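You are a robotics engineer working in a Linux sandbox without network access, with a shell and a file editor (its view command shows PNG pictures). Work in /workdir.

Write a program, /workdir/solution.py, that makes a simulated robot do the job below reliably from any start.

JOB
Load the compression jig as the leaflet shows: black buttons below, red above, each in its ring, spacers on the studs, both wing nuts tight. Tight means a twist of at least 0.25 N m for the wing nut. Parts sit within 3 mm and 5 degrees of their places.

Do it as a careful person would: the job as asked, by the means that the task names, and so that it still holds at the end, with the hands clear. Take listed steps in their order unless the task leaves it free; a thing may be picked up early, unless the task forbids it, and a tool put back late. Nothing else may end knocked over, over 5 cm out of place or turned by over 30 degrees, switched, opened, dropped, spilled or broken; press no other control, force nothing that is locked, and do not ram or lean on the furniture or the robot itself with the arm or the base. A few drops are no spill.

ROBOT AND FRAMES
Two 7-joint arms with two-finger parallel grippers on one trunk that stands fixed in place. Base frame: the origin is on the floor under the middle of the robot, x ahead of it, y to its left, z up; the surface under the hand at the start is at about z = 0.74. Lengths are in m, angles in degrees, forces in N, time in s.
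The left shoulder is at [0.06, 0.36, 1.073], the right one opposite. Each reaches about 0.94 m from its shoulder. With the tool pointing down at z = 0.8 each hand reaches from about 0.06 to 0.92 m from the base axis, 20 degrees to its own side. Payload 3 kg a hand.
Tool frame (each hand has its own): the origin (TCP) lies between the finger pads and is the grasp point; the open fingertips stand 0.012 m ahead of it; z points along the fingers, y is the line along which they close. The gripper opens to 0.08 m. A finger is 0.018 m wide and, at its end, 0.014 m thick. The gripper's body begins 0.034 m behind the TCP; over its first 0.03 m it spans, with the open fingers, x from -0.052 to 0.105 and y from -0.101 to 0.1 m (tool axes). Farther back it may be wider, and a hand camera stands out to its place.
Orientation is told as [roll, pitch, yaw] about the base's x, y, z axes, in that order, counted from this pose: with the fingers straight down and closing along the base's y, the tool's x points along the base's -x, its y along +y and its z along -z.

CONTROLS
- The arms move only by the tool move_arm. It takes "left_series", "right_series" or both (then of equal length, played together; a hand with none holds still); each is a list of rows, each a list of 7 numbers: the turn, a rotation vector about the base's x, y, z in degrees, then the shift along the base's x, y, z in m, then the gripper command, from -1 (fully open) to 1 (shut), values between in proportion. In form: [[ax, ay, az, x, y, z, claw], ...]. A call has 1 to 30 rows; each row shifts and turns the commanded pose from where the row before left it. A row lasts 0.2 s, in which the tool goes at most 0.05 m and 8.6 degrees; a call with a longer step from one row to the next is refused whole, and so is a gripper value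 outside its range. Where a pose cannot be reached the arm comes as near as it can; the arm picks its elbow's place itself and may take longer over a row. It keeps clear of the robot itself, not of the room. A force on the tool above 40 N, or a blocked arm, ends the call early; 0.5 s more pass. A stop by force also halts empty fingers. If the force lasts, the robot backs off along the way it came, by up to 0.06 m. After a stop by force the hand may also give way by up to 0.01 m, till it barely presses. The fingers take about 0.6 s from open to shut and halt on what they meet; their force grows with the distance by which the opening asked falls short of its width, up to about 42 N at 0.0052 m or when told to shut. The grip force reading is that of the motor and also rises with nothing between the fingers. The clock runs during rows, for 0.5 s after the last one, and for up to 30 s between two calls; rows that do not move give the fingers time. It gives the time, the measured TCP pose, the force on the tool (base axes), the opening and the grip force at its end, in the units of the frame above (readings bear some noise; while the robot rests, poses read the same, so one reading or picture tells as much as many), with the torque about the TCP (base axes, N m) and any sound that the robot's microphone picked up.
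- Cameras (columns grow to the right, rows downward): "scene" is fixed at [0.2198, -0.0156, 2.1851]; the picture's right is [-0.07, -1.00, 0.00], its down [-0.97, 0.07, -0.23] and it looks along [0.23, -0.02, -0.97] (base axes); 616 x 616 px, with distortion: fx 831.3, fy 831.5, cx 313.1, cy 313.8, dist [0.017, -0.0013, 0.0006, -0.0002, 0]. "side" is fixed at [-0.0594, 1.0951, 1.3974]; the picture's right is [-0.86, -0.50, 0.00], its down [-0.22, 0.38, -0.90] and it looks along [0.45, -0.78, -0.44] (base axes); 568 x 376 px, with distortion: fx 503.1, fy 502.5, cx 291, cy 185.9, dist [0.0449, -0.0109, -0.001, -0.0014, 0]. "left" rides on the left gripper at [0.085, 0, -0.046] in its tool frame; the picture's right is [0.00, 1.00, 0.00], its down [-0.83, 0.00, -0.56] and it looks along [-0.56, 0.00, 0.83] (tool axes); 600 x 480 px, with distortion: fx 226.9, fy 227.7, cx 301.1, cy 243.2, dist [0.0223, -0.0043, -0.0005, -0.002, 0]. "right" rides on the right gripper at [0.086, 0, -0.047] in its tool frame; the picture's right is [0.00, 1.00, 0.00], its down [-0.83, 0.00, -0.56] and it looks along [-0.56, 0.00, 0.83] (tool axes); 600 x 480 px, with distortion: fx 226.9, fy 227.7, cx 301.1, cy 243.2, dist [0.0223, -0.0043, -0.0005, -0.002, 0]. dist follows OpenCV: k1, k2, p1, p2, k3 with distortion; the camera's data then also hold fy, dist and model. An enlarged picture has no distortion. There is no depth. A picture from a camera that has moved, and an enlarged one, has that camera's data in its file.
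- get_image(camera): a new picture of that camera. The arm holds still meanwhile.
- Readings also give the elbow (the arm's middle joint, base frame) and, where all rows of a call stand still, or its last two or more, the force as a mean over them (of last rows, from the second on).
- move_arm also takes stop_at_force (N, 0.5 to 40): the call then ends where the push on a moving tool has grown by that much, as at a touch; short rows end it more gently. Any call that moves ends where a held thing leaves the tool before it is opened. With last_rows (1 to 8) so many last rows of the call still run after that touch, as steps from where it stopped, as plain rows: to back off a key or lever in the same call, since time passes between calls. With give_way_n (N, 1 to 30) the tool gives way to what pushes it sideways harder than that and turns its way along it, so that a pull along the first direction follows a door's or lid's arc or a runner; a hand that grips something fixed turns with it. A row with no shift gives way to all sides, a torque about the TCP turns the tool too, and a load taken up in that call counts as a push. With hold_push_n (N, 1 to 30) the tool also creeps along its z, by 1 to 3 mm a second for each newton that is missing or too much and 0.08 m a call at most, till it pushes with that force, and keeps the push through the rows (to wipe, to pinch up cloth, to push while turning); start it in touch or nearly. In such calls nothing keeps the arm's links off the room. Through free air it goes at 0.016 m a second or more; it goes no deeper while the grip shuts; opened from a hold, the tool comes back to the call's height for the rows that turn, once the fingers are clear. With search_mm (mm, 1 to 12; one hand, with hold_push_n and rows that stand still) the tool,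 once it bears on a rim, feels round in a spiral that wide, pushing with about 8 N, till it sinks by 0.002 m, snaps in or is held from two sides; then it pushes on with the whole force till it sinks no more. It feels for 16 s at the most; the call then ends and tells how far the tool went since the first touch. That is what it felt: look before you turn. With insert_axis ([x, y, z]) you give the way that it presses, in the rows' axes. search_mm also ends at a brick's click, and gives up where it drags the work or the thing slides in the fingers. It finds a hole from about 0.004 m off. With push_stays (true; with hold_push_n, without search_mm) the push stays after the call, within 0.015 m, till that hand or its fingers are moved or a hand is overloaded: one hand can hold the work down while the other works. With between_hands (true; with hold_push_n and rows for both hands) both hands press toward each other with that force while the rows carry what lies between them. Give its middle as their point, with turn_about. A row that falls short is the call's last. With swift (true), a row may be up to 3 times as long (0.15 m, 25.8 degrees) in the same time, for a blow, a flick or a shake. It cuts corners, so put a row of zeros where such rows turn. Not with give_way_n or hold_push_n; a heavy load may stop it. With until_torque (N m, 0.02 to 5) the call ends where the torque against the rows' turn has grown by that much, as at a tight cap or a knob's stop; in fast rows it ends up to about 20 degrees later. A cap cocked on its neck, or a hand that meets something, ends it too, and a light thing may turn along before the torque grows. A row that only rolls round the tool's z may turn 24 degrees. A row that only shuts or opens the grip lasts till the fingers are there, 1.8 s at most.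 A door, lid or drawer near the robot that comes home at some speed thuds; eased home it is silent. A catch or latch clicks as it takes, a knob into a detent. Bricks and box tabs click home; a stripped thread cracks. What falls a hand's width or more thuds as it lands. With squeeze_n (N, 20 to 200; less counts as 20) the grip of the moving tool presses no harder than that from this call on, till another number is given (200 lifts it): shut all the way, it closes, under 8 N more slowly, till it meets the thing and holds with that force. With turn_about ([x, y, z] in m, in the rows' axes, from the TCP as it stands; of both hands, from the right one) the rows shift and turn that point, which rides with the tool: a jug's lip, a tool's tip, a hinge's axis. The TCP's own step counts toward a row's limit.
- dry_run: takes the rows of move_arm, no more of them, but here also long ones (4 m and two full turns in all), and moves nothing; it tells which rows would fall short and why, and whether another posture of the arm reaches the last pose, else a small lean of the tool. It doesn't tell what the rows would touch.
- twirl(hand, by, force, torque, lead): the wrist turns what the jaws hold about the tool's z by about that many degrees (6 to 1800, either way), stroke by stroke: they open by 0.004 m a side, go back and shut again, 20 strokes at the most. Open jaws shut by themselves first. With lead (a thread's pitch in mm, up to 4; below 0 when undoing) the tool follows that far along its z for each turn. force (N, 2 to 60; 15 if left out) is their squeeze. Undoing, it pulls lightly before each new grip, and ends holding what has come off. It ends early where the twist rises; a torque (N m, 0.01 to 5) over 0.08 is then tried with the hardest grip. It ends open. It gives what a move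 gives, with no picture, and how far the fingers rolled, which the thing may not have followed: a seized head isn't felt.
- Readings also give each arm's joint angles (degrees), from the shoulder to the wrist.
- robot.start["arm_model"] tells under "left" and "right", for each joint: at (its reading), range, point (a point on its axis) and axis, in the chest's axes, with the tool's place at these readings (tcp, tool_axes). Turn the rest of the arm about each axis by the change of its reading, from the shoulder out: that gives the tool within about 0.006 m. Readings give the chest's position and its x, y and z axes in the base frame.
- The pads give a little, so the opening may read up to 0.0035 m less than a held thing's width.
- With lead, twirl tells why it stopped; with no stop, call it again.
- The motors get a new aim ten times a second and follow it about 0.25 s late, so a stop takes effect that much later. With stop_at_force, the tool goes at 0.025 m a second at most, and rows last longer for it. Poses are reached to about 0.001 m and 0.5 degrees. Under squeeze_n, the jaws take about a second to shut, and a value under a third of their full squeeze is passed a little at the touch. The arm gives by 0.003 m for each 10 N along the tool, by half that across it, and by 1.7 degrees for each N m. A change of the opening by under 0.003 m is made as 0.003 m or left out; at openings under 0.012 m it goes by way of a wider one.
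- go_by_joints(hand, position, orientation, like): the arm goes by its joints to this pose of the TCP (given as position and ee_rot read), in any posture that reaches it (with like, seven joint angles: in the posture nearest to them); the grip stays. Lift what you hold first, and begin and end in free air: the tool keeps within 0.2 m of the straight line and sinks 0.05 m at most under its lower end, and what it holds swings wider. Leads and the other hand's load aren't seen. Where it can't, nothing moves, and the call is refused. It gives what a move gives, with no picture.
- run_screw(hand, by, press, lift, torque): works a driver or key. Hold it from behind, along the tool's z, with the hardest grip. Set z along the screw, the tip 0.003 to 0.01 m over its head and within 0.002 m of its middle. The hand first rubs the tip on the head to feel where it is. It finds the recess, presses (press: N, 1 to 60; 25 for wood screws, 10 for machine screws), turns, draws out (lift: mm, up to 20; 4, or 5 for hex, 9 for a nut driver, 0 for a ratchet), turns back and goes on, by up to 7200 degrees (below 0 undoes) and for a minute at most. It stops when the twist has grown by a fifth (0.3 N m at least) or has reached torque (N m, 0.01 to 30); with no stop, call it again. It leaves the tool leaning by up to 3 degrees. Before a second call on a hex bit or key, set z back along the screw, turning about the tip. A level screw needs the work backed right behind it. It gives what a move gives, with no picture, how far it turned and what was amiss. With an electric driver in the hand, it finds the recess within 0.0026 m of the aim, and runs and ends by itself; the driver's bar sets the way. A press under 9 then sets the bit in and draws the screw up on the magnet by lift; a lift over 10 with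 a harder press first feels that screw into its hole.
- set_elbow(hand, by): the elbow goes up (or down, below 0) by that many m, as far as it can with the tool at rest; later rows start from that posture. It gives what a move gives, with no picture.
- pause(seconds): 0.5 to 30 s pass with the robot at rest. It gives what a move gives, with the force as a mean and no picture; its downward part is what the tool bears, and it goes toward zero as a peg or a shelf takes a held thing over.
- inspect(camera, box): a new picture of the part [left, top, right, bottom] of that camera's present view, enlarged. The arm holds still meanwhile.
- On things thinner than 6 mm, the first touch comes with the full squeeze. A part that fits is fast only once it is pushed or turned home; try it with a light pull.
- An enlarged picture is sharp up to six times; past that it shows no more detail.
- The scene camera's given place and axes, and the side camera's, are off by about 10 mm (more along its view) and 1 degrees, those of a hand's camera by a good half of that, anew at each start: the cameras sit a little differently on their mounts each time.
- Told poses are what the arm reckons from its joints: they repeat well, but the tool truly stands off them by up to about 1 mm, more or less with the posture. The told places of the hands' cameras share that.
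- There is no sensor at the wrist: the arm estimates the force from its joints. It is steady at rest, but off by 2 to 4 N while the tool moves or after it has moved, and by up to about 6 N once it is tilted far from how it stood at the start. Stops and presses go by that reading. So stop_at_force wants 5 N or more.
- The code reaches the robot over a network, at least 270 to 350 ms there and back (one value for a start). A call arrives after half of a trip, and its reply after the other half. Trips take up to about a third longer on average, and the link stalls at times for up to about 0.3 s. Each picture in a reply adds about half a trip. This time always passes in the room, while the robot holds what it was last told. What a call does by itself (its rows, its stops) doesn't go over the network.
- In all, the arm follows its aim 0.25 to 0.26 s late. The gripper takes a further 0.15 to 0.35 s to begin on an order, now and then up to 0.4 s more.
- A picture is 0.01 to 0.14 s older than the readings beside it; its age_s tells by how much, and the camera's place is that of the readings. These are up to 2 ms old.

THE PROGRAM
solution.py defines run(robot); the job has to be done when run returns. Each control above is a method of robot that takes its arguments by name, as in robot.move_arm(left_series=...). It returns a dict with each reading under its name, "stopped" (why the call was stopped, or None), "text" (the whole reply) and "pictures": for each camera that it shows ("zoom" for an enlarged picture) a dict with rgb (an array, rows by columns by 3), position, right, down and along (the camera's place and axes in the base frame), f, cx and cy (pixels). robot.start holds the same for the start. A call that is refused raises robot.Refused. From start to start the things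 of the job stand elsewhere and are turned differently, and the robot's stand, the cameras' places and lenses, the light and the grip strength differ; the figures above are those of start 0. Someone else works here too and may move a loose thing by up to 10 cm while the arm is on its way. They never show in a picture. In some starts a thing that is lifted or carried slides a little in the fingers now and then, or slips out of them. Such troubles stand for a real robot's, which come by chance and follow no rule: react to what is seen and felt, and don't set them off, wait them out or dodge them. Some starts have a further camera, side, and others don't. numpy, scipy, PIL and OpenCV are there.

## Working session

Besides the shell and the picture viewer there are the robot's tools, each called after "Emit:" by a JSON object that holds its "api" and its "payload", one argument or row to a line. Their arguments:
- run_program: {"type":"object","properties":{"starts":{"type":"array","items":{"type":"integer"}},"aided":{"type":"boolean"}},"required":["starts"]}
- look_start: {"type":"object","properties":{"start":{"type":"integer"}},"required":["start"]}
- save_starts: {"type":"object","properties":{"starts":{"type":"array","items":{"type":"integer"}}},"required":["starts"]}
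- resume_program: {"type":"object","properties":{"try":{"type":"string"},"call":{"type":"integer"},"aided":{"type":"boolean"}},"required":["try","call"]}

Start 0 reads:
clock: 0.0
left_position: [0.5456, 0.3263, 1.0514]
left_ee_rot: [0.1, 0.1, 0.0]
left_ft_force: [0.0, 0.0, 0.0]
left_moment: [0.0, 0.0, 0.0]
left_width: 0.08
left_finger_force: 0.0
left_joint angles: [-0.4, -9.0, 4.3, 132.0, 0.7, 57.1, 3.4]
left_elbow: [0.0923, 0.3541, 1.3981]
right_position: [0.5797, -0.1711, 1.042]
right_ee_rot: [0.0, -0.2, 0.1]
right_ft_force: [0.0, 0.0, 0.0]
right_moment: [0.0, 0.0, 0.0]
right_width: 0.08
right_finger_force: 0.2
right_joint angles: [15.3, 2.5, 4.7, 120.0, -0.3, 57.3, 20.1]
right_elbow: [0.1509, -0.328, 1.385]
chest position: [0.0, -0.0001, 1.0731]
chest axes: [[1.0, -0.0002, 0.0], [0.0002, 1.0, 0.0], [0.0, 0.0, 1.0]]
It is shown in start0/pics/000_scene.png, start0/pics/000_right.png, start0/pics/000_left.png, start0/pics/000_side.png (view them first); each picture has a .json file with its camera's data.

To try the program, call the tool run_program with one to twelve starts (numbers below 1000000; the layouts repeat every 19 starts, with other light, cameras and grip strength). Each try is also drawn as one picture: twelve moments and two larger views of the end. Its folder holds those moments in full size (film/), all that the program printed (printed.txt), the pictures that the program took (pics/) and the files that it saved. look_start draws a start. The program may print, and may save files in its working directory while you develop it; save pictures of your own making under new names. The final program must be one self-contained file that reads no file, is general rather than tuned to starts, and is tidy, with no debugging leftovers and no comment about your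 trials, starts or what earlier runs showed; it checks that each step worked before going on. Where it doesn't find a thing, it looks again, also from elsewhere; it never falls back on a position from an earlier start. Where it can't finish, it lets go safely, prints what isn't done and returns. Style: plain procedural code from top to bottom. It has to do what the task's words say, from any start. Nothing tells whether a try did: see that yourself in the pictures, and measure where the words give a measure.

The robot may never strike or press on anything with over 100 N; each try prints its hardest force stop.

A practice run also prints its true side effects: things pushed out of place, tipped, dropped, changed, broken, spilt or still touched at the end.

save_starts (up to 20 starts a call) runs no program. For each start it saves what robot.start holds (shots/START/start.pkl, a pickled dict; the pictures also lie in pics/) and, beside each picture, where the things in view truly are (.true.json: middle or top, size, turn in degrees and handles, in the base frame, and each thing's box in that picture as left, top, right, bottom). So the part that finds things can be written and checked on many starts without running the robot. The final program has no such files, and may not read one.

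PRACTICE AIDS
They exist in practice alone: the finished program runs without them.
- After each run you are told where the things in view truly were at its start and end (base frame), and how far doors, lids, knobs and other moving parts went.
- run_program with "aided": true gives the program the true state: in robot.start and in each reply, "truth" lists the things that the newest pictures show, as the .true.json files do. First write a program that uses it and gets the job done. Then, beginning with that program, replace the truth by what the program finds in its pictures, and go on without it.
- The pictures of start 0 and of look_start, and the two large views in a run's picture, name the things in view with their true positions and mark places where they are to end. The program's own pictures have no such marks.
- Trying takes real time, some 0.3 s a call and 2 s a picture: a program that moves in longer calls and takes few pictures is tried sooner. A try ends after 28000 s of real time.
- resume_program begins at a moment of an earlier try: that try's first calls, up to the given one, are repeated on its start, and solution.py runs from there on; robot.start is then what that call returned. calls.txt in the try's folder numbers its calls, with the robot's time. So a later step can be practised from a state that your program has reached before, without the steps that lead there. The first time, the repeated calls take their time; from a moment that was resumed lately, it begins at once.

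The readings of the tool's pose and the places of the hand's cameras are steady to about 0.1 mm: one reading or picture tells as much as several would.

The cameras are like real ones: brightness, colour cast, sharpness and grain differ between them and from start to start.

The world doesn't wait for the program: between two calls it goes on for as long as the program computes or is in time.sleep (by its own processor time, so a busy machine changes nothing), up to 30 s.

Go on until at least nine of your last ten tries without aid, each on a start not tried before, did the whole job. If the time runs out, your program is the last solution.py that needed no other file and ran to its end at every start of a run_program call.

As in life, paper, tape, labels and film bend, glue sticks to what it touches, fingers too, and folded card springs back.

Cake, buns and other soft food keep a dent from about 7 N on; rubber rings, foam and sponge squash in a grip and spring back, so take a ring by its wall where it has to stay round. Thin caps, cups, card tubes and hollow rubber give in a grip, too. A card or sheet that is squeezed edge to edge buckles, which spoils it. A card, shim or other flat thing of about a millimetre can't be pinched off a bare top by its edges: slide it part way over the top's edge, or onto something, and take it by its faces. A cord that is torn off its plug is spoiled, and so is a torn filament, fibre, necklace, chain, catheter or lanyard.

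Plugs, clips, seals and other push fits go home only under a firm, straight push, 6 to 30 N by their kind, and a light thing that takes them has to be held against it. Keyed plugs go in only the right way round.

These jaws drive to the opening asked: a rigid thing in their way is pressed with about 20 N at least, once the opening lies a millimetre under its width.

```bash
cd /workdir; ls -laR . | head -50; cat start0/pics/*.json
```

```text
.:
total 16
drwxr-xr-x  4 agent agent 4096 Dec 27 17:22 .
drwxr-xr-x 22 root  root  4096 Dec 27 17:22 ..
drwxr-xr-x  2 agent agent 4096 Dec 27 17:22 pics
drwxr-xr-x  3 agent agent 4096 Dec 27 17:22 start0

./pics:
total 8
drwxr-xr-x 2 agent agent 4096 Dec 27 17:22 .
drwxr-xr-x 4 agent agent 4096 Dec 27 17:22 ..

./start0:
total 12
drwxr-xr-x 3 agent agent 4096 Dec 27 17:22 .
drwxr-xr-x 4 agent agent 4096 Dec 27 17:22 ..
drwxr-xr-x 2 agent agent 4096 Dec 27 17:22 pics

./start0/pics:
total 1496
drwxr-xr-x 2 agent agent   4096 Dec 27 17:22 .
drwxr-xr-x 3 agent agent   4096 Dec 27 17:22 ..
-rw-r--r-- 1 agent agent    271 Jan  1  1970 000_left.json
-rw-r--r-- 1 agent agent 365146 Jan  1  1970 000_left.png
-rw-r--r-- 1 agent agent    275 Jan  1  1970 000_right.json
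-rw-r--r-- 1 agent agent 396680 Jan  1  1970 000_right.png
-rw-r--r-- 1 agent agent    278 Jan  1  1970 000_scene.json
-rw-r--r-- 1 agent agent 434383 Jan  1  1970 000_scene.png
-rw-r--r-- 1 agent agent    279 Jan  1  1970 000_side.json
-rw-r--r-- 1 agent agent 301182 Jan  1  1970 000_side.png
{"position": [0.4612, 0.3271, 1.098], "right": [-0.0015, 1.0, 0.0008], "down": [0.8271, 0.0007, 0.562], "along": [0.562, 0.0015, -0.8271], "f": 226.9, "cx": 301.1, "cy": 243.2, "fy": 227.7, "dist": [0.0223, -0.0043, -0.0005, -0.002, 0], "model": "radial", "age_s": 0.038}{"position": [0.4938, -0.1714, 1.0894], "right": [-0.0035, 1.0, 0.0006], "down": [0.8242, 0.0025, 0.5663], "along": [0.5663, 0.0024, -0.8242], "f": 226.9, "cx": 301.1, "cy": 243.2, "fy": 227.7, "dist": [0.0223, -0.0043, -0.0005, -0.002, 0], "model": "radial", "age_s": 0.033}{"position": [0.2198, -0.0156, 2.1851], "right": [-0.0718, -0.9974, 0.0], "down": [-0.9707, 0.0699, -0.2297], "along": [0.2291, -0.0165, -0.9733], "f": 831.3, "cx": 313.1, "cy": 313.8, "fy": 831.5, "dist": [0.017, -0.0013, 0.0006, -0.0002, 0], "model": "radial", "age_s": 0.078}{"position": [-0.0594, 1.0951, 1.3974], "right": [-0.8648, -0.5022, 0.0], "down": [-0.2195, 0.3781, -0.8994], "along": [0.4516, -0.7778, -0.4372], "f": 503.1, "cx": 291.0, "cy": 185.9, "fy": 502.5, "dist": [0.0449, -0.0109, -0.001, -0.0014, 0], "model": "radial", "age_s": 0.058}
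```

View /workdir/start0/pics/000_scene.png

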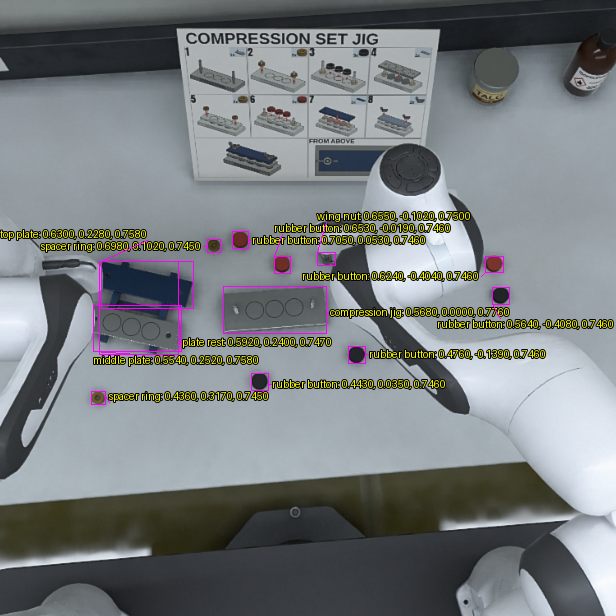

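View /workdir/start0/pics/000_right.png

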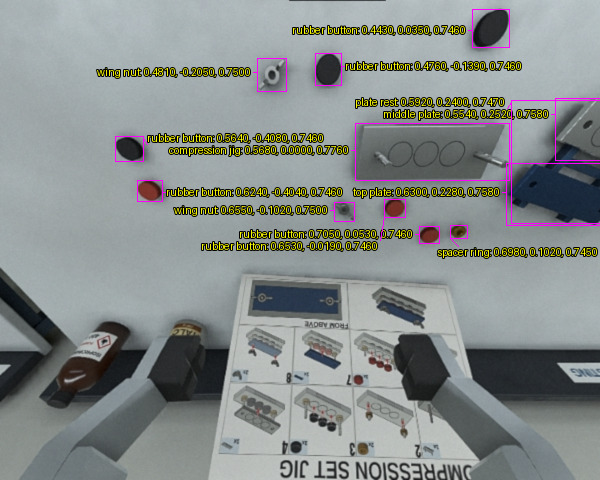

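View /workdir/start0/pics/000_left.png

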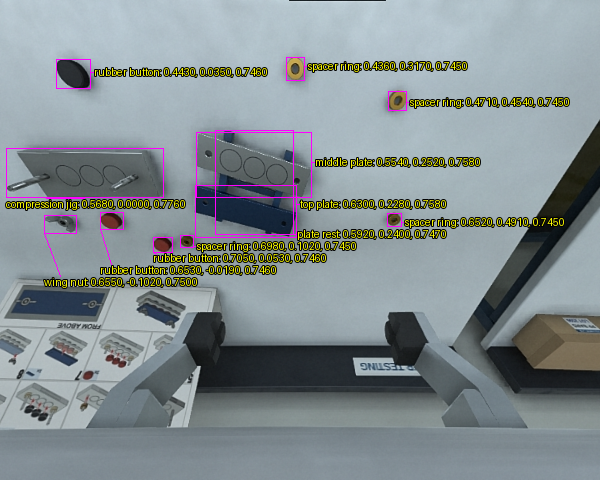

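View /workdir/start0/pics/000_side.png

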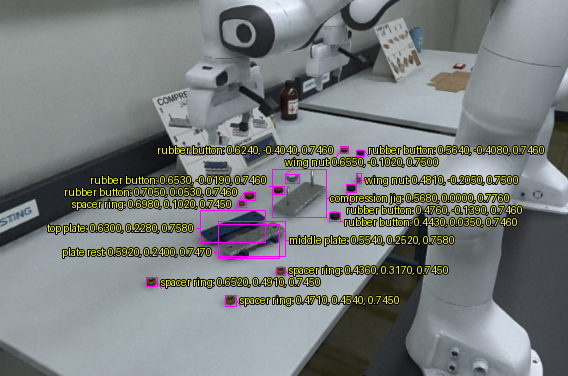

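Emit:
{"api": "save_starts", "payload": {
  "starts": [0,1,2,3,4,5,6,7,8,9,10,11,12,13,14,15,16,17,18]
}}

```text
shots/0: start.pkl, pics/000_scene.true.json, pics/000_right.true.json, pics/000_left.true.json, pics/000_side.true.json
shots/1: start.pkl, pics/000_scene.true.json, pics/000_right.true.json, pics/000_left.true.json, pics/000_side.true.json
shots/2: start.pkl, pics/000_scene.true.json, pics/000_right.true.json, pics/000_left.true.json, pics/000_side.true.json
shots/3: start.pkl, pics/000_scene.true.json, pics/000_right.true.json, pics/000_left.true.json, pics/000_side.true.json
shots/4: start.pkl, pics/000_scene.true.json, pics/000_right.true.json, pics/000_left.true.json, pics/000_side.true.json
shots/5: start.pkl, pics/000_scene.true.json, pics/000_right.true.json, pics/000_left.true.json, pics/000_side.true.json
shots/6: start.pkl, pics/000_scene.true.json, pics/000_right.true.json, pics/000_left.true.json, pics/000_side.true.json
shots/7: start.pkl, pics/000_scene.true.json, pics/000_right.true.json, pics/000_left.true.json, pics/000_side.true.json
shots/8: start.pkl, pics/000_scene.true.json, pics/000_right.true.json, pics/000_left.true.json, pics/000_side.true.json
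shots/9: start.pkl, pics/000_scene.true.json, pics/000_right.true.json, pics/000_left.true.json, pics/000_side.true.json
shots/10: start.pkl, pics/000_scene.true.json, pics/000_right.true.json, pics/000_left.true.json, pics/000_side.true.json
shots/11: start.pkl, pics/000_scene.true.json, pics/000_right.true.json, pics/000_left.true.json, pics/000_side.true.json
shots/12: start.pkl, pics/000_scene.true.json, pics/000_right.true.json, pics/000_left.true.json, pics/000_side.true.json
shots/13: start.pkl, pics/000_scene.true.json, pics/000_right.true.json, pics/000_left.true.json, pics/000_side.true.json
shots/14: start.pkl, pics/000_scene.true.json, pics/000_right.true.json, pics/000_left.true.json, pics/000_side.true.json
shots/15: start.pkl, pics/000_scene.true.json, pics/000_right.true.json, pics/000_left.true.json, pics/000_side.true.json
shots/16: start.pkl, pics/000_scene.true.json, pics/000_right.true.json, pics/000_left.true.json, pics/000_side.true.json
shots/17: start.pkl, pics/000_scene.true.json, pics/000_right.true.json, pics/000_left.true.json, pics/000_side.true.json
shots/18: start.pkl, pics/000_scene.true.json, pics/000_right.true.json, pics/000_left.true.json, pics/000_side.true.json
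```

```bash
cd /workdir; nproc; free -g; python3 -c "import cv2, scipy, numpy, PIL, sys; print(cv2.__version__, scipy.__version__, numpy.__version__, PIL.__version__, sys.version)"; pip list 2>/dev/null | head -50
```

```text
2
               total        used        free      shared  buff/cache   available
Mem:               3           0           3           0           0           3
Swap:              0           0           0
4.12.0 1.16.1 2.3.5 12.3.0 3.13.15 (main, Aug  5 2026, 12:25:43) [GCC 15.3.0]
```

```bash
cd /workdir; ls shots/0 shots/0/pics; python3 -c "
import json
print(json.dumps(json.load(open('shots/0/pics/000_side.true.json')),indent=0)[:100])
for t in json.load(open('shots/0/pics/000_side.true.json')): print(t)
"; cat shots/0/pics/000_side.true.json | head -c 5000; python3 -c "
import pickle
s=pickle.load(open('shots/0/start.pkl','rb'))
for k,v in s.items():
    if k=='pictures':
        for c,p in v.items(): print(c,{a:(b if a!='rgb' else b.shape) for a,b in p.items()})
    else: print(k,repr(v))
"
```

```text
shots/0:
pics
start.pkl

shots/0/pics:
000_left.json
000_left.png
000_left.true.json
000_right.json
000_right.png
000_right.true.json
000_scene.json
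000_scene.png
000_scene.true.json
000_side.json
000_side.png
000_side.true.json
{
"time_s": 0.0,
"things": [
{
"name": "compression jig",
"centre": [
0.568,
0.0,
0.776
],
"size": [
time_s
things
{"time_s": 0.0, "things": [{"name": "compression jig", "centre": [0.568, 0.0, 0.776], "size": [0.18, 0.07, 0.073], "yaw": -90.0, "tilt": 0, "foot_top_z": [0.74, 0.813], "box": [272, 169, 326, 217]}, {"name": "spacer ring", "centre": [0.652, 0.491, 0.745], "size": [0.022, 0.022, 0.009], "yaw": -90.0, "tilt": 0, "foot_top_z": [0.74, 0.749], "box": [146, 277, 157, 286]}, {"name": "spacer ring", "centre": [0.471, 0.454, 0.745], "size": [0.022, 0.022, 0.009], "yaw": 112.0, "tilt": 0, "foot_top_z": [0.74, 0.749], "box": [225, 295, 236, 306]}, {"name": "rubber button", "centre": [0.476, -0.139, 0.746], "size": [0.029, 0.029, 0.012], "yaw": 69.0, "tilt": 0, "foot_top_z": [0.74, 0.752], "box": [346, 184, 356, 192]}, {"name": "rubber button", "centre": [0.443, 0.035, 0.746], "size": [0.029, 0.029, 0.012], "yaw": 162.0, "tilt": 0, "foot_top_z": [0.74, 0.752], "box": [329, 212, 340, 221]}, {"name": "rubber button", "centre": [0.564, -0.408, 0.746], "size": [0.029, 0.029, 0.012], "yaw": -111.0, "tilt": 0, "foot_top_z": [0.74, 0.752], "box": [356, 150, 364, 156]}, {"name": "middle plate", "centre": [0.554, 0.252, 0.758], "size": [0.166, 0.048, 0.008], "yaw": -108.0, "tilt": 0, "foot_top_z": [0.754, 0.762], "box": [218, 221, 285, 256]}, {"name": "spacer ring", "centre": [0.436, 0.317, 0.745], "size": [0.022, 0.022, 0.009], "yaw": -177.0, "tilt": 0, "foot_top_z": [0.74, 0.749], "box": [276, 267, 285, 275]}, {"name": "spacer ring", "centre": [0.698, 0.102, 0.745], "size": [0.022, 0.022, 0.009], "yaw": -150.0, "tilt": 0, "foot_top_z": [0.74, 0.749], "box": [238, 200, 246, 207]}, {"name": "rubber button",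 "centre": [0.705, 0.053, 0.746], "size": [0.029, 0.029, 0.012], "yaw": 174.0, "tilt": 0, "foot_top_z": [0.74, 0.752], "box": [244, 192, 255, 200]}, {"name": "rubber button", "centre": [0.624, -0.404, 0.746], "size": [0.029, 0.029, 0.012], "yaw": 157.0, "tilt": 0, "foot_top_z": [0.74, 0.752], "box": [340, 146, 348, 153]}, {"name": "rubber button", "centre": [0.653, -0.019, 0.746], "size": [0.029, 0.029, 0.012], "yaw": 79.0, "tilt": 0, "foot_top_z": [0.74, 0.752], "box": [273, 186, 284, 194]}, {"name": "top plate", "centre": [0.63, 0.228, 0.758], "size": [0.166, 0.048, 0.008], "yaw": -108.0, "tilt": 0, "foot_top_z": [0.754, 0.762], "box": [200, 210, 265, 242]}, {"name": "wing nut", "centre": [0.481, -0.205, 0.75], "size": [0.042, 0.018, 0.021], "yaw": -50.0, "tilt": 0, "foot_top_z": [0.74, 0.761], "box": [356, 173, 361, 183]}, {"name": "wing nut", "centre": [0.655, -0.102, 0.75], "size": [0.042, 0.018, 0.021], "yaw": 50.0, "tilt": 0, "foot_top_z": [0.74, 0.761], "box": [285, 174, 299, 183]}, {"name": "plate rest", "centre": [0.592, 0.24, 0.747], "size": [0.102, 0.15, 0.014], "yaw": -108.0, "tilt": 0, "foot_top_z": [0.74, 0.754], "box": [218, 224, 279, 258]}]}stopped None
text 'clock: 0.0\nleft_position: [0.5456, 0.3263, 1.0514]\nleft_ee_rot: [0.1, 0.1, 0.0]\nleft_ft_force: [0.0, 0.0, 0.0]\nleft_moment: [0.0, 0.0, 0.0]\nleft_width: 0.08\nleft_finger_force: 0.0\nleft_joint angles: [-0.4, -9.0, 4.3, 132.0, 0.7, 57.1, 3.4]\nleft_elbow: [0.0923, 0.3541, 1.3981]\nright_position: [0.5797, -0.1711, 1.042]\nright_ee_rot: [0.0, -0.2, 0.1]\nright_ft_force: [0.0, 0.0, 0.0]\nright_moment: [0.0, 0.0, 0.0]\nright_width: 0.08\nright_finger_force: 0.2\nright_joint angles: [15.3, 2.5, 4.7, 120.0, -0.3, 57.3, 20.1]\nright_elbow: [0.1509, -0.328, 1.385]\nchest position: [0.0, -0.0001, 1.0731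]\nchest axes: [[1.0, -0.0002, 0.0], [0.0002, 1.0, 0.0], [0.0, 0.0, 1.0]]'
clock 0.0
left_position [0.5456, 0.3263, 1.0514]
left_ee_rot [0.1, 0.1, 0.0]
left_ft_force [0.0, 0.0, 0.0]
left_moment [0.0, 0.0, 0.0]
left_width 0.08
left_finger_force 0.0
left_joint angles [-0.4, -9.0, 4.3, 132.0, 0.7, 57.1, 3.4]
left_elbow [0.0923, 0.3541, 1.3981]
right_position [0.5797, -0.1711, 1.042]
right_ee_rot [0.0, -0.2, 0.1]
right_ft_force [0.0, 0.0, 0.0]
right_moment [0.0, 0.0, 0.0]
right_width 0.08
right_finger_force 0.2
right_joint angles [15.3, 2.5, 4.7, 120.0, -0.3, 57.3, 20.1]
right_elbow [0.1509, -0.328, 1.385]
chest position [0.0, -0.0001, 1.0731]
chest axes [[1.0, -0.0002, 0.0], [0.0002, 1.0, 0.0], [0.0, 0.0, 1.0]]
scene {'position': array([ 0.2198, -0.0156,  2.1851]), 'right': array([-0.0718, -0.9974,  0.    ]), 'down': array([-0.9707,  0.0699, -0.2297]), 'along': array([ 0.2291, -0.0165, -0.9733]), 'f': 831.3, 'cx': 313.1, 'cy': 313.8, 'fy': 831.5, 'dist': array([ 0.017 , -0.0013,  0.0006, -0.0002,  0.    ]), 'model': 'radial', 'age_s': 0.078, 'rgb': (616, 616, 3)}
right {'position': array([ 0.4938, -0.1714,  1.0894]), 'right': array([-3.5e-03,  1.0e+00,  6.0e-04]), 'down': array([0.8242, 0.0025, 0.5663]), 'along': array([ 0.5663,  0.0024, -0.8242]), 'f': 226.9, 'cx': 301.1, 'cy': 243.2, 'fy': 227.7, 'dist': array([ 0.0223, -0.0043, -0.0005, -0.002 ,  0.    ]), 'model': 'radial', 'age_s': 0.033, 'rgb': (480, 600, 3)}
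left {'position': array([0.4612, 0.3271, 1.098 ]), 'right': array([-1.5e-03,  1.0e+00,  8.0e-04]), 'down': array([8.271e-01, 7.000e-04, 5.620e-01]), 'along': array([ 0.562 ,  0.0015, -0.8271]), 'f': 226.9, 'cx': 301.1, 'cy': 243.2, 'fy': 227.7, 'dist': array([ 0.0223, -0.0043, -0.0005, -0.002 ,  0.    ]), 'model': 'radial', 'age_s': 0.038, 'rgb': (480, 600, 3)}
side {'position': array([-0.0594,  1.0951,  1.3974]), 'right': array([-0.8648, -0.5022,  0.    ]), 'down': array([-0.2195,  0.3781, -0.8994]), 'along': array([ 0.4516, -0.7778, -0.4372]), 'f': 503.1, 'cx': 291.0, 'cy': 185.9, 'fy': 502.5, 'dist': array([ 0.0449, -0.0109, -0.001 , -0.0014,  0.    ]), 'model': 'radial', 'age_s': 0.058, 'rgb': (376, 568, 3)}
arm_model {'left': {'at': [-0.44, -9.05, 4.3, 131.97, 0.75, 57.13, 3.4], 'range': [[-164.0, 164.0], [-99.0, 99.0], [-164.0, 164.0], [6.0, 174.0], [-164.0, 164.0], [-33.0, 179.0], [-209.0, 119.0]], 'point': [[0.06, 0.36, 0.0], [0.06, 0.36, 0.0], [0.0103, 0.3596, 0.3121], [0.0916, 0.3541, 0.325], [0.458, 0.3314, 0.1854], [0.458, 0.3314, 0.1854], [0.5457, 0.3263, 0.0783]], 'axis': [[0.0, 0.0, -1.0], [-0.0078, 1.0, 0.0], [0.1573, 0.0012, -0.9876], [0.0663, 0.9977, 0.0118], [-0.8378, 0.0492, 0.5438], [0.0592, 0.9983, 0.0008], [0.0012, -0.0009, 1.0]], 'slides': [False, False, False, False, False, False, False], 'tcp': [0.5456, 0.3264, -0.0217], 'tool_axes': [[-1.0, -0.0001, 0.0012], [-0.0001, 1.0, 0.0009], [-0.0012, 0.0009, -1.0]]}, 'right': {'at': [15.31, 2.51, 4.75, 119.96, -0.29, 57.33, 20.07], 'range': [[-164.0, 164.0], [-99.0, 99.0], [-164.0, 164.0], [6.0, 174.0], [-164.0, 164.0], [-33.0, 179.0], [-209.0, 119.0]], 'point': [[0.06, -0.36, 0.0], [0.06, -0.36, 0.0], [0.0734, -0.3563, 0.3157], [0.1508, -0.3281, 0.3121], [0.4966, -0.2014, 0.1756], [0.4966, -0.2014, 0.1756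], [0.5795, -0.1709, 0.0689]], 'axis': [[0.0, 0.0, 1.0], [-0.264, 0.9645, 0.0], [0.0423, 0.0116, 0.999], [-0.3428, 0.9394, 0.0036], [0.792, 0.2911, -0.5367], [-0.3454, 0.9385, -0.0007], [0.0036, 0.0006, -1.0]], 'slides': [False, False, False, False, False, False, False], 'tcp': [0.5799, -0.1709, -0.0311], 'tool_axes': [[-1.0, -0.0023, -0.0036], [-0.0023, 1.0, 0.0006], [0.0036, 0.0006, -1.0]]}}
```

```bash
cd /workdir; mkdir -p dev; cat > dev/overview.py <<'E'
import pickle, json, glob, numpy as np, cv2
ims=[]
for s in range(19):
    st=pickle.load(open(f'shots/{s}/start.pkl','rb'))
    things={}
    for f in glob.glob(f'shots/{s}/pics/*.true.json'):
        for t in json.load(open(f))['things']:
            things[(t['name'],tuple(t['centre']))]=t
    print('== start',s,list(st['pictures']), 'L',st['left_position'],st['left_ee_rot'],'R',st['right_position'],st['right_ee_rot'],'chest',st['chest position'], 'scene',st['pictures']['scene']['position'],st['pictures']['scene']['f'],st['pictures']['scene']['rgb'].shape, st['pictures']['left']['f'], st['pictures']['left']['rgb'].shape)
    for k in sorted(things):
        t=things[k]; print('   ',t['name'],t['centre'],t['size'],t['yaw'],t['tilt'],t['foot_top_z'])
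E
python3 dev/overview.py > dev/overview.txt; grep == dev/overview.txt; grep -E "jig|plate" dev/overview.txt
```

```text
== start 0 ['scene', 'right', 'left', 'side'] L [0.5456, 0.3263, 1.0514] [0.1, 0.1, 0.0] R [0.5797, -0.1711, 1.042] [0.0, -0.2, 0.1] chest [0.0, -0.0001, 1.0731] scene [ 0.2198 -0.0156  2.1851] 831.3 (616, 616, 3) 226.9 (480, 600, 3)
== start 1 ['scene', 'right', 'left', 'side'] L [0.5083, 0.255, 0.993] [0.0, 0.0, 0.0] R [0.5072, -0.1938, 1.0923] [0.0, 0.0, -0.1] chest [-0.0002, -0.0, 1.0731] scene [ 0.4897 -0.0777  1.875 ] 630.1 (616, 616, 3) 226.9 (480, 600, 3)
== start 2 ['scene', 'right', 'left', 'side'] L [0.6149, 0.2585, 0.9935] [0.0, 0.0, 0.0] R [0.6087, -0.2726, 1.0585] [0.0, 0.0, 0.0] chest [0.0001, -0.0, 1.0731] scene [0.7154 0.0922 1.8066] 544.9 (616, 616, 3) 226.9 (480, 600, 3)
== start 3 ['scene', 'right', 'left', 'side'] L [0.5515, 0.2992, 1.0563] [0.0, -0.1, 0.0] R [0.6224, -0.2517, 1.0896] [0.0, 0.0, -0.1] chest [-0.0002, -0.0001, 1.073] scene [0.0096 0.0795 2.122 ] 767.6 (616, 616, 3) 226.9 (480, 600, 3)
== start 4 ['scene', 'right', 'left', 'side'] L [0.4522, 0.2873, 1.0216] [-0.1, 0.0, 0.1] R [0.5526, -0.1356, 1.0809] [0.0, 0.0, 0.0] chest [0.0, -0.0, 1.0729] scene [ 0.6654 -0.1208  2.1524] 831.3 (616, 616, 3) 226.9 (480, 600, 3)
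== start 5 ['scene', 'right', 'left', 'side'] L [0.5854, 0.3201, 1.0879] [0.0, 0.0, 0.0] R [0.671, -0.1604, 1.0192] [0.0, 0.0, 0.0] chest [0.0001, 0.0, 1.0729] scene [0.8472 0.0994 1.7423] 630.2 (616, 616, 3) 226.9 (480, 600, 3)
== start 6 ['scene', 'right', 'left', 'side'] L [0.5795, 0.2306, 1.0462] [0.0, 0.0, 0.0] R [0.4822, -0.3014, 1.0392] [0.1, -0.1, -0.1] chest [-0.0001, 0.0001, 1.073] scene [ 0.7432 -0.1014  1.7458] 712.3 (616, 616, 3) 226.9 (480, 600, 3)
== start 7 ['scene', 'right', 'left', 'side'] L [0.6662, 0.1736, 1.097] [0.0, 0.0, 0.0] R [0.4437, -0.2821, 1.0195] [0.0, 0.0, 0.0] chest [-0.0, -0.0, 1.073] scene [ 0.3279 -0.7963  1.5378] 619.6 (616, 616, 3) 226.9 (480, 600, 3)
== start 8 ['scene', 'right', 'left', 'side'] L [0.5305, 0.3448, 1.0344] [0.0, 0.0, 0.0] R [0.5824, -0.1441, 1.0911] [-0.1, 0.2, -0.1] chest [0.0, -0.0002, 1.073] scene [0.6397 0.0944 1.8039] 741.8 (616, 616, 3) 226.9 (480, 600, 3)
== start 9 ['scene', 'right', 'left', 'side'] L [0.5433, 0.2217, 1.0801] [-0.1, 0.1, 0.0] R [0.5631, -0.2623, 1.0896] [0.0, 0.0, 0.0] chest [-0.0001, 0.0, 1.0731] scene [ 0.1431 -0.002   1.7582] 641.0 (616, 616, 3) 226.9 (480, 600, 3)
== start 10 ['scene', 'right', 'left', 'side'] L [0.4628, 0.2721, 1.0284] [0.0, 0.0, 0.0] R [0.5496, -0.2146, 1.0707] [0.0, 0.0, 0.0] chest [-0.0, -0.0001, 1.0731] scene [ 7.196e-01 -1.700e-03  1.852e+00] 600.9 (616, 616, 3) 226.9 (480, 600, 3)
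== start 11 ['scene', 'right', 'left', 'side'] L [0.5402, 0.1406, 1.0167] [0.0, 0.0, 0.1] R [0.5734, -0.3539, 1.0795] [0.0, -0.1, 0.0] chest [-0.0001, 0.0002, 1.073] scene [ 0.8082 -0.0283  1.7449] 654.5 (616, 616, 3) 226.9 (480, 600, 3)
== start 12 ['scene', 'right', 'left', 'side'] L [0.655, 0.1434, 1.0921] [0.0, 0.0, 0.0] R [0.4576, -0.2623, 1.0276] [0.0, 0.1, -0.3] chest [0.0003, 0.0002, 1.0731] scene [ 0.3753 -0.2255  1.86  ] 676.5 (616, 616, 3) 226.9 (480, 600, 3)
== start 13 ['scene', 'right', 'left', 'side'] L [0.543, 0.3225, 1.0985] [0.0, 0.0, 0.0] R [0.5253, -0.117, 1.0432] [0.0, 0.0, 0.0] chest [0.0001, 0.0002, 1.0732] scene [0.2114 0.0899 1.8158] 595.3 (616, 616, 3) 226.9 (480, 600, 3)
== start 14 ['scene', 'right', 'left', 'side'] L [0.518, 0.1947, 1.0688] [-0.1, 0.1, 0.0] R [0.4967, -0.2167, 1.0274] [0.0, 0.0, 0.0] chest [0.0001, 0.0002, 1.0731] scene [0.4709 0.2224 1.7663] 630.9 (616, 616, 3) 226.9 (480, 600, 3)
== start 15 ['scene', 'right', 'left', 'side'] L [0.4758, 0.272, 1.0923] [0.0, 0.0, 0.0] R [0.548, -0.1741, 1.0044] [0.0, -0.1, 0.1] chest [-0.0001, 0.0, 1.0732] scene [ 0.4796 -0.012   1.7833] 641.3 (616, 616, 3) 226.9 (480, 600, 3)
== start 16 ['scene', 'right', 'left', 'side'] L [0.6028, 0.1435, 1.0062] [0.0, 0.0, 0.0] R [0.5179, -0.4287, 1.0416] [0.0, 0.0, 0.0] chest [0.0, 0.0, 1.073] scene [ 0.2506 -0.1414  1.7679] 659.3 (616, 616, 3) 226.9 (480, 600, 3)
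== start 17 ['scene', 'right', 'left', 'side'] L [0.6498, 0.1568, 1.0807] [0.0, 0.0, 0.0] R [0.4622, -0.238, 1.0394] [0.0, 0.0, 0.0] chest [0.0, 0.0, 1.0729] scene [ 0.269  -0.2578  2.1373] 805.0 (616, 616, 3) 226.9 (480, 600, 3)
== start 18 ['scene', 'right', 'left', 'side'] L [0.5224, 0.2986, 1.0923] [0.0, 0.0, 0.0] R [0.5578, -0.2321, 1.0979] [0.0, 0.0, -0.1] chest [0.0001, 0.0, 1.0729] scene [0.6063 0.0706 1.8004] 560.8 (616, 616, 3) 226.9 (480, 600, 3)
    compression jig [0.568, 0.0, 0.776] [0.18, 0.07, 0.073] -90.0 0 [0.74, 0.813]
    middle plate [0.554, 0.252, 0.758] [0.166, 0.048, 0.008] -108.0 0 [0.754, 0.762]
    plate rest [0.592, 0.24, 0.747] [0.102, 0.15, 0.014] -108.0 0 [0.74, 0.754]
    top plate [0.63, 0.228, 0.758] [0.166, 0.048, 0.008] -108.0 0 [0.754, 0.762]
    compression jig [0.642, 0.038, 0.776] [0.18, 0.07, 0.073] -1.0 0 [0.74, 0.813]
    middle plate [0.768, 0.211, 0.758] [0.166, 0.048, 0.008] -106.0 0 [0.754, 0.762]
    plate rest [0.806, 0.2, 0.747] [0.102, 0.15, 0.014] -106.0 0 [0.74, 0.754]
    top plate [0.844, 0.189, 0.758] [0.166, 0.048, 0.008] -106.0 0 [0.754, 0.762]
    compression jig [0.6, 0.024, 0.776] [0.18, 0.07, 0.073] 179.0 0 [0.74, 0.813]
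    middle plate [0.719, 0.207, 0.758] [0.166, 0.048, 0.008] -94.0 0 [0.754, 0.762]
    plate rest [0.759, 0.204, 0.747] [0.102, 0.15, 0.014] -94.0 0 [0.74, 0.754]
    top plate [0.799, 0.201, 0.758] [0.166, 0.048, 0.008] -94.0 0 [0.754, 0.762]
    compression jig [0.505, -0.008, 0.776] [0.18, 0.07, 0.073] 10.0 0 [0.74, 0.813]
    middle plate [0.548, 0.183, 0.758] [0.166, 0.048, 0.008] -89.0 0 [0.754, 0.762]
    plate rest [0.588, 0.184, 0.747] [0.102, 0.15, 0.014] -89.0 0 [0.74, 0.754]
    top plate [0.628, 0.185, 0.758] [0.166, 0.048, 0.008] -89.0 0 [0.754, 0.762]
    compression jig [0.518, 0.0, 0.776] [0.18, 0.07, 0.073] -90.0 0 [0.74, 0.813]
    middle plate [0.466, 0.279, 0.758] [0.166, 0.048, 0.008] -114.0 0 [0.754, 0.762]
    plate rest [0.502, 0.263, 0.747] [0.102, 0.15, 0.014] -114.0 0 [0.74, 0.754]
    top plate [0.539, 0.247, 0.758] [0.166, 0.048, 0.008] -114.0 0 [0.754, 0.762]
    compression jig [0.567, 0.012, 0.776] [0.18, 0.07, 0.073] -85.0 0 [0.74, 0.813]
    middle plate [0.708, 0.232, 0.758] [0.166, 0.048, 0.008] -105.0 0 [0.754, 0.762]
    plate rest [0.747, 0.221, 0.747] [0.102, 0.15, 0.014] -105.0 0 [0.74, 0.754]
    top plate [0.786, 0.211, 0.758] [0.166, 0.048, 0.008] -105.0 0 [0.754, 0.762]
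    compression jig [0.547, -0.058, 0.776] [0.18, 0.07, 0.073] -77.0 0 [0.74, 0.813]
    middle plate [0.552, 0.173, 0.758] [0.166, 0.048, 0.008] -91.0 0 [0.754, 0.762]
    plate rest [0.592, 0.172, 0.747] [0.102, 0.15, 0.014] -91.0 0 [0.74, 0.754]
    top plate [0.632, 0.172, 0.758] [0.166, 0.048, 0.008] -91.0 0 [0.754, 0.762]
    compression jig [0.659, -0.129, 0.776] [0.18, 0.07, 0.073] -136.0 0 [0.74, 0.813]
    middle plate [0.715, 0.128, 0.758] [0.166, 0.048, 0.008] -89.0 0 [0.754, 0.762]
    plate rest [0.755, 0.129, 0.747] [0.102, 0.15, 0.014] -89.0 0 [0.74, 0.754]
    top plate [0.795, 0.129, 0.758] [0.166, 0.048, 0.008] -89.0 0 [0.754, 0.762]
    compression jig [0.686, 0.068, 0.776] [0.18, 0.07, 0.073] -61.0 0 [0.74, 0.813]
    middle plate [0.613, 0.265, 0.758] [0.166, 0.048, 0.008] -90.0 0 [0.754, 0.762]
    plate rest [0.653, 0.265, 0.747] [0.102, 0.15, 0.014] -90.0 0 [0.74, 0.754]
    top plate [0.693, 0.265, 0.758] [0.166, 0.048, 0.008] -90.0 0 [0.754, 0.762]
    compression jig [0.448, -0.281, 0.776] [0.18, 0.07, 0.073] -29.0 0 [0.74, 0.813]
    middle plate [0.529, 0.157, 0.758] [0.166, 0.048, 0.008] -97.0 0 [0.754, 0.762]
    plate rest [0.569, 0.152, 0.747] [0.102, 0.15, 0.014] -97.0 0 [0.74, 0.754]
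    top plate [0.608, 0.147, 0.758] [0.166, 0.048, 0.008] -97.0 0 [0.754, 0.762]
    compression jig [0.531, 0.015, 0.776] [0.18, 0.07, 0.073] 8.0 0 [0.74, 0.813]
    middle plate [0.543, 0.189, 0.758] [0.166, 0.048, 0.008] -81.0 0 [0.754, 0.762]
    plate rest [0.582, 0.196, 0.747] [0.102, 0.15, 0.014] -81.0 0 [0.74, 0.754]
    top plate [0.622, 0.202, 0.758] [0.166, 0.048, 0.008] -81.0 0 [0.754, 0.762]
    compression jig [0.543, -0.199, 0.776] [0.18, 0.07, 0.073] 57.0 0 [0.74, 0.813]
    middle plate [0.623, 0.088, 0.758] [0.166, 0.048, 0.008] -71.0 0 [0.754, 0.762]
    plate rest [0.661, 0.101, 0.747] [0.102, 0.15, 0.014] -71.0 0 [0.74, 0.754]
    top plate [0.699, 0.114, 0.758] [0.166, 0.048, 0.008] -71.0 0 [0.754, 0.762]
    compression jig [0.553, -0.128, 0.776] [0.18, 0.07, 0.073] 41.0 0 [0.74, 0.813]
    middle plate [0.661, 0.116, 0.758] [0.166, 0.048, 0.008] -81.0 0 [0.754, 0.762]
    plate rest [0.701, 0.123, 0.747] [0.102, 0.15, 0.014] -81.0 0 [0.74, 0.754]
    top plate [0.74, 0.129, 0.758] [0.166, 0.048, 0.008] -81.0 0 [0.754, 0.762]
    compression jig [0.4, 0.094, 0.776] [0.18, 0.07, 0.073] 165.0 0 [0.74, 0.813]
    middle plate [0.565, 0.242, 0.758] [0.166, 0.048, 0.008] -71.0 0 [0.754, 0.762]
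    plate rest [0.603, 0.255, 0.747] [0.102, 0.15, 0.014] -71.0 0 [0.74, 0.754]
    top plate [0.64, 0.267, 0.758] [0.166, 0.048, 0.008] -71.0 0 [0.754, 0.762]
    compression jig [0.609, -0.181, 0.776] [0.18, 0.07, 0.073] -178.0 0 [0.74, 0.813]
    middle plate [0.652, 0.136, 0.758] [0.166, 0.048, 0.008] -92.0 0 [0.754, 0.762]
    plate rest [0.692, 0.135, 0.747] [0.102, 0.15, 0.014] -92.0 0 [0.74, 0.754]
    top plate [0.732, 0.134, 0.758] [0.166, 0.048, 0.008] -92.0 0 [0.754, 0.762]
    compression jig [0.718, 0.0, 0.776] [0.18, 0.07, 0.073] -90.0 0 [0.74, 0.813]
    middle plate [0.772, 0.23, 0.758] [0.166, 0.048, 0.008] -66.0 0 [0.754, 0.762]
    top plate [0.846, 0.262, 0.758] [0.166, 0.048, 0.008] -66.0 0 [0.754, 0.762]
    compression jig [0.639, -0.189, 0.776] [0.18, 0.07, 0.073] -79.0 0 [0.74, 0.813]
    middle plate [0.583, 0.096, 0.758] [0.166, 0.048, 0.008] -96.0 0 [0.754, 0.762]
    plate rest [0.623, 0.092, 0.747] [0.102, 0.15, 0.014] -96.0 0 [0.74, 0.754]
    top plate [0.663, 0.088, 0.758] [0.166, 0.048, 0.008] -96.0 0 [0.754, 0.762]
    compression jig [0.622, -0.069, 0.776] [0.18, 0.07, 0.073] -23.0 0 [0.74, 0.813]
    middle plate [0.706, 0.17, 0.758] [0.166, 0.048, 0.008] -80.0 0 [0.754, 0.762]
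    plate rest [0.746, 0.177, 0.747] [0.102, 0.15, 0.014] -80.0 0 [0.74, 0.754]
    top plate [0.785, 0.184, 0.758] [0.166, 0.048, 0.008] -80.0 0 [0.754, 0.762]
    compression jig [0.552, 0.004, 0.776] [0.18, 0.07, 0.073] -14.0 0 [0.74, 0.813]
    middle plate [0.552, 0.278, 0.758] [0.166, 0.048, 0.008] -89.0 0 [0.754, 0.762]
    plate rest [0.592, 0.278, 0.747] [0.102, 0.15, 0.014] -89.0 0 [0.74, 0.754]
    top plate [0.632, 0.279, 0.758] [0.166, 0.048, 0.008] -89.0 0 [0.754, 0.762]
```

```bash
cd /workdir; cat > dev/mont.py <<'E'
import pickle, json, glob, numpy as np, cv2
ims=[]
for s in range(19):
    st=pickle.load(open(f'shots/{s}/start.pkl','rb'))
    im=st['pictures']['scene']['rgb'][:,:,::-1].copy()
    cv2.putText(im,str(s),(10,40),0,1.2,(0,255,255),2)
    ims.append(im)
ims.append(np.zeros_like(ims[0]))
for k in range(0,20,6):
    part=ims[k:k+6]
    while len(part)<6: part.append(np.zeros_like(ims[0]))
    cv2.imwrite(f'dev/scene_{k}.png',np.vstack([np.hstack(part[:3]),np.hstack(part[3:])]))
E
python3 dev/mont.py; awk '/==/{print $1,$2,$3} /button|spacer|nut/{printf "%s %s %s %s; ", $2,$3,$4,$5} /top plate/{ }' dev/overview.txt | cut -c1-700; grep -E "button|spacer|nut" dev/overview.txt | awk '{print $1,$2,$6,$7,$8,$10,$11,$12}' | sort | uniq -c
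```

```text
== start 0
button [0.443, 0.035, 0.746]; button [0.476, -0.139, 0.746]; button [0.564, -0.408, 0.746]; button [0.624, -0.404, 0.746]; button [0.653, -0.019, 0.746]; button [0.705, 0.053, 0.746]; ring [0.436, 0.317, 0.745]; ring [0.471, 0.454, 0.745]; ring [0.652, 0.491, 0.745]; ring [0.698, 0.102, 0.745]; nut [0.481, -0.205, 0.75]; nut [0.655, -0.102, 0.75]; == start 1
button [0.64, -0.278, 0.746]; button [0.712, -0.131, 0.746]; button [0.724, -0.464, 0.746]; button [0.735, -0.187, 0.746]; button [0.768, -0.097, 0.746]; button [0.859, 0.055, 0.746]; ring [0.612, 0.355, 0.745]; ring [0.685, 0.293, 0.745]; ring [0.768, 0.348, 0.745]; ring [0.878, 0.436, 0.745]; nut [0.834, -0.106, 0.75]; nut [0.84, -0.333, 0.75]; == start 2
button [0.509, -0.088, 0.746]; button [0.533, -0.379, 0.746]; button [0.592, -0.085, 0.746]; button [0.623, 0.176, 0.746]; button [0.701, -0.394, 0.746]; button [0.777, 0.023, 0.746]; ring [0.619, 0.257, 0.745]; ring [0.659, 0.34, 0.745]; ring [0.741, 0.394, 0.745]; ring [0.883, 0.13, 0.745]; nut [0.733, -0.123, 0.75]; nut [0.84, -0.225, 0.75]; == start 3
button [0.376, -0.159, 0.746]; button [0.485, 0.087, 0.746]; button [0.519, -0.487, 0.746]; button [0.538, -0.341, 0.746]; button [0.602, -0.385, 0.746]; button [0.607, -0.163, 0.746]; ring [0.396, 0.386, 0.745]; ring [0.492, 0.349, 0.745]; ring [0.652, 0.431, 0.745]; ring [0.688, 0.057, 0.745]; nut [0.496, -0.171, 0.75]; nut [0.671, -0.176, 0.75]; == start 4
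button [0.397, -0.364, 0.746]; button [0.404, -0.299, 0.746]; button [0.45, -0.104, 0.746]; button [0.584, -0.378, 0.746]; button [0.588, -0.215, 0.746]; button [0.658, 0.011, 0.746]; ring [0.411, 0.027, 0.745]; ring [0.603, 0.417, 0.745]; ring [0.65, 0.332, 0.745]; ring [0.653, 0.404, 0.745]; nut [0.385, -0.048, 0.75]; nut [0.628, -0.271, 0.75]; == start 5
button [0.659, -0.228, 0.746]; button [0.675, -0.017, 0.746]; button [0.681, -0.143, 0.746]; button [0.72, -0.267, 0.746]; button [0.731, 0.014, 0.746]; button [0.739, -0.199, 0.746]; ring [0.573, 0.381, 0.745]; ring [0.579, 0.331, 0.745]; ring [0.658, 0.051, 0.745]; ring [0.787, 0.346, 0.745]; nut [0.477, -0.161, 0.75]; nut [0.848, -0.131, 0.75]; == start 6
button [0.354, -0.198, 0.746]; button [0.444, -0.352, 0.746]; button [0.481, -0.262, 0.746]; button [0.577, -0.392, 0.746]; button [0.624, -0.355, 0.746]; button [0.633, -0.167, 0.746]; ring [0.434, 0.261, 0.745]; ring [0.464, 0.054, 0.745]; ring [0.726, 0.055, 0.745]; ring [0.759, 0.216, 0.745]; nut [0.57, -0.331, 0.75]; nut [0.583, -0.249, 0.75]; == start 7
button [0.494, -0.446, 0.746]; button [0.711, -0.361, 0.746]; button [0.737, 0.004, 0.746]; button [0.756, -0.293, 0.746]; button [0.798, -0.024, 0.746]; button [0.845, -0.224, 0.746]; ring [0.623, 0.057, 0.745]; ring [0.649, 0.138, 0.745]; ring [0.685, 0.0, 0.745]; ring [0.865, 0.04, 0.745]; nut [0.529, -0.261, 0.75]; nut [0.701, -0.487, 0.75]; == start 8
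button [0.476, -0.163, 0.746]; button [0.53, -0.025, 0.746]; button [0.584, -0.067, 0.746]; button [0.747, -0.323, 0.746]; button [0.761, -0.199, 0.746]; button [0.792, -0.095, 0.746]; ring [0.519, 0.259, 0.745]; ring [0.652, 0.399, 0.745]; ring [0.763, 0.354, 0.745]; ring [0.775, 0.274, 0.745]; nut [0.528, -0.101, 0.75]; nut [0.676, -0.278, 0.75]; == start 9
button [0.518, -0.06, 0.746]; button [0.592, -0.226, 0.746]; button [0.611, -0.332, 0.746]; button [0.664, -0.239, 0.746]; button [0.677, -0.4, 0.746]; button [0.699, 0.185, 0.746]; ring [0.373, -0.064, 0.745]; ring [0.453, 0.28, 0.745]; ring [0.548, 0.279, 0.745]; ring [0.626, 0.36, 0.745]; nut [0.508, -0.454, 0.75]; nut [0.599, -0.166, 0.75]; == start 10
button [0.42, -0.177, 0.746]; button [0.552, -0.13, 0.746]; button [0.614, -0.256, 0.746]; button [0.636, -0.091, 0.746]; button [0.702, -0.332, 0.746]; button [0.763, 0.226, 0.746]; ring [0.378, 0.131, 0.745]; ring [0.488, 0.544, 0.745]; ring [0.576, 0.361, 0.745]; ring [0.656, 0.479, 0.745]; nut [0.639, -0.335, 0.75]; nut [0.734, -0.106, 0.75]; == start 11
button [0.501, 0.037, 0.746]; button [0.564, -0.348, 0.746]; button [0.616, -0.412, 0.746]; button [0.671, -0.275, 0.746]; button [0.703, -0.116, 0.746]; button [0.731, -0.21, 0.746]; ring [0.45, 0.155, 0.745]; ring [0.511, 0.314, 0.745]; ring [0.678, -0.056, 0.745]; ring [0.71, 0.269, 0.745]; nut [0.652, -0.214, 0.75]; nut [0.658, -0.321, 0.75]; == start 12
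button [0.6, -0.405, 0.746]; button [0.676, -0.249, 0.746]; button [0.704, -0.177, 0.746]; button [0.718, -0.343, 0.746]; button [0.747, -0.023, 0.746]; button [0.766, -0.174, 0.746]; ring [0.509, -0.013, 0.745]; ring [0.666, 0.246, 0.745]; ring [0.676, -0.111, 0.745]; ring [0.732, 0.371, 0.745]; nut [0.565, -0.253, 0.75]; nut [0.934, -0.422, 0.75]; == start 13
button [0.302, -0.221, 0.746]; button [0.479, -0.078, 0.746]; button [0.526, -0.165, 0.746]; button [0.542, 0.046, 0.746]; button [0.559, -0.02, 0.746]; button [0.588, 0.112, 0.746]; ring [0.413, 0.284, 0.745]; ring [0.44, 0.182, 0.745]; ring [0.483, 0.475, 0.745]; ring [0.656, 0.436, 0.745]; nut [0.534, -0.253, 0.75]; nut [0.656, 0.036, 0.75]; == start 14
button [0.601, -0.332, 0.746]; button [0.67, -0.385, 0.746]; button [0.693, -0.044, 0.746]; button [0.736, -0.253, 0.746]; button [0.836, 0.107, 0.746]; button [0.857, -0.1, 0.746]; ring [0.493, 0.124, 0.745]; ring [0.758, -0.024, 0.745]; ring [0.807, 0.357, 0.745]; ring [0.86, 0.183, 0.745]; nut [0.672, -0.313, 0.75]; nut [0.753, -0.307, 0.75]; == start 15
button [0.536, -0.362, 0.746]; button [0.549, -0.282, 0.746]; button [0.635, -0.182, 0.746]; button [0.679, -0.385, 0.746]; button [0.692, -0.214, 0.746]; button [0.807, -0.075, 0.746]; ring [0.635, -0.067, 0.745]; ring [0.639, 0.111, 0.745]; ring [0.656, 0.259, 0.745]; ring [0.724, 0.388, 0.745]; nut [0.571, -0.055, 0.75]; nut [0.818, -0.192, 0.75]; == start 16
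button [0.414, -0.123, 0.746]; button [0.468, -0.138, 0.746]; button [0.537, -0.368, 0.746]; button [0.683, -0.4, 0.746]; button [0.705, -0.513, 0.746]; button [0.739, -0.26, 0.746]; ring [0.501, 0.097, 0.745]; ring [0.553, 0.28, 0.745]; ring [0.69, 0.239, 0.745]; ring [0.719, -0.029, 0.745]; nut [0.502, -0.453, 0.75]; nut [0.66, -0.335, 0.75]; == start 17
button [0.607, -0.459, 0.746]; button [0.713, -0.254, 0.746]; button [0.772, -0.09, 0.746]; button [0.791, -0.204, 0.746]; button [0.807, -0.304, 0.746]; button [0.877, -0.059, 0.746]; ring [0.549, 0.354, 0.745]; ring [0.567, 0.103, 0.745]; ring [0.806, -0.038, 0.745]; ring [0.88, 0.093, 0.745]; nut [0.644, -0.281, 0.75]; nut [0.886, -0.258, 0.75]; == start 18
button [0.387, 0.057, 0.746]; button [0.566, -0.122, 0.746]; button [0.593, 0.152, 0.746]; button [0.595, 0.106, 0.746]; button [0.697, -0.294, 0.746]; button [0.767, -0.246, 0.746]; ring [0.388, 0.19, 0.745]; ring [0.539, 0.164, 0.745]; ring [0.6, 0.413, 0.745]; ring [0.645, 0.098, 0.745]; nut [0.394, -0.245, 0.75]; nut [0.634, -0.107, 0.75]; 
    114 rubber button [0.029, 0.029, 0.012] 0 [0.74, 0.752]
     76 spacer ring [0.022, 0.022, 0.009] 0 [0.74, 0.749]
     38 wing nut [0.042, 0.018, 0.021] 0 [0.74, 0.761]
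```

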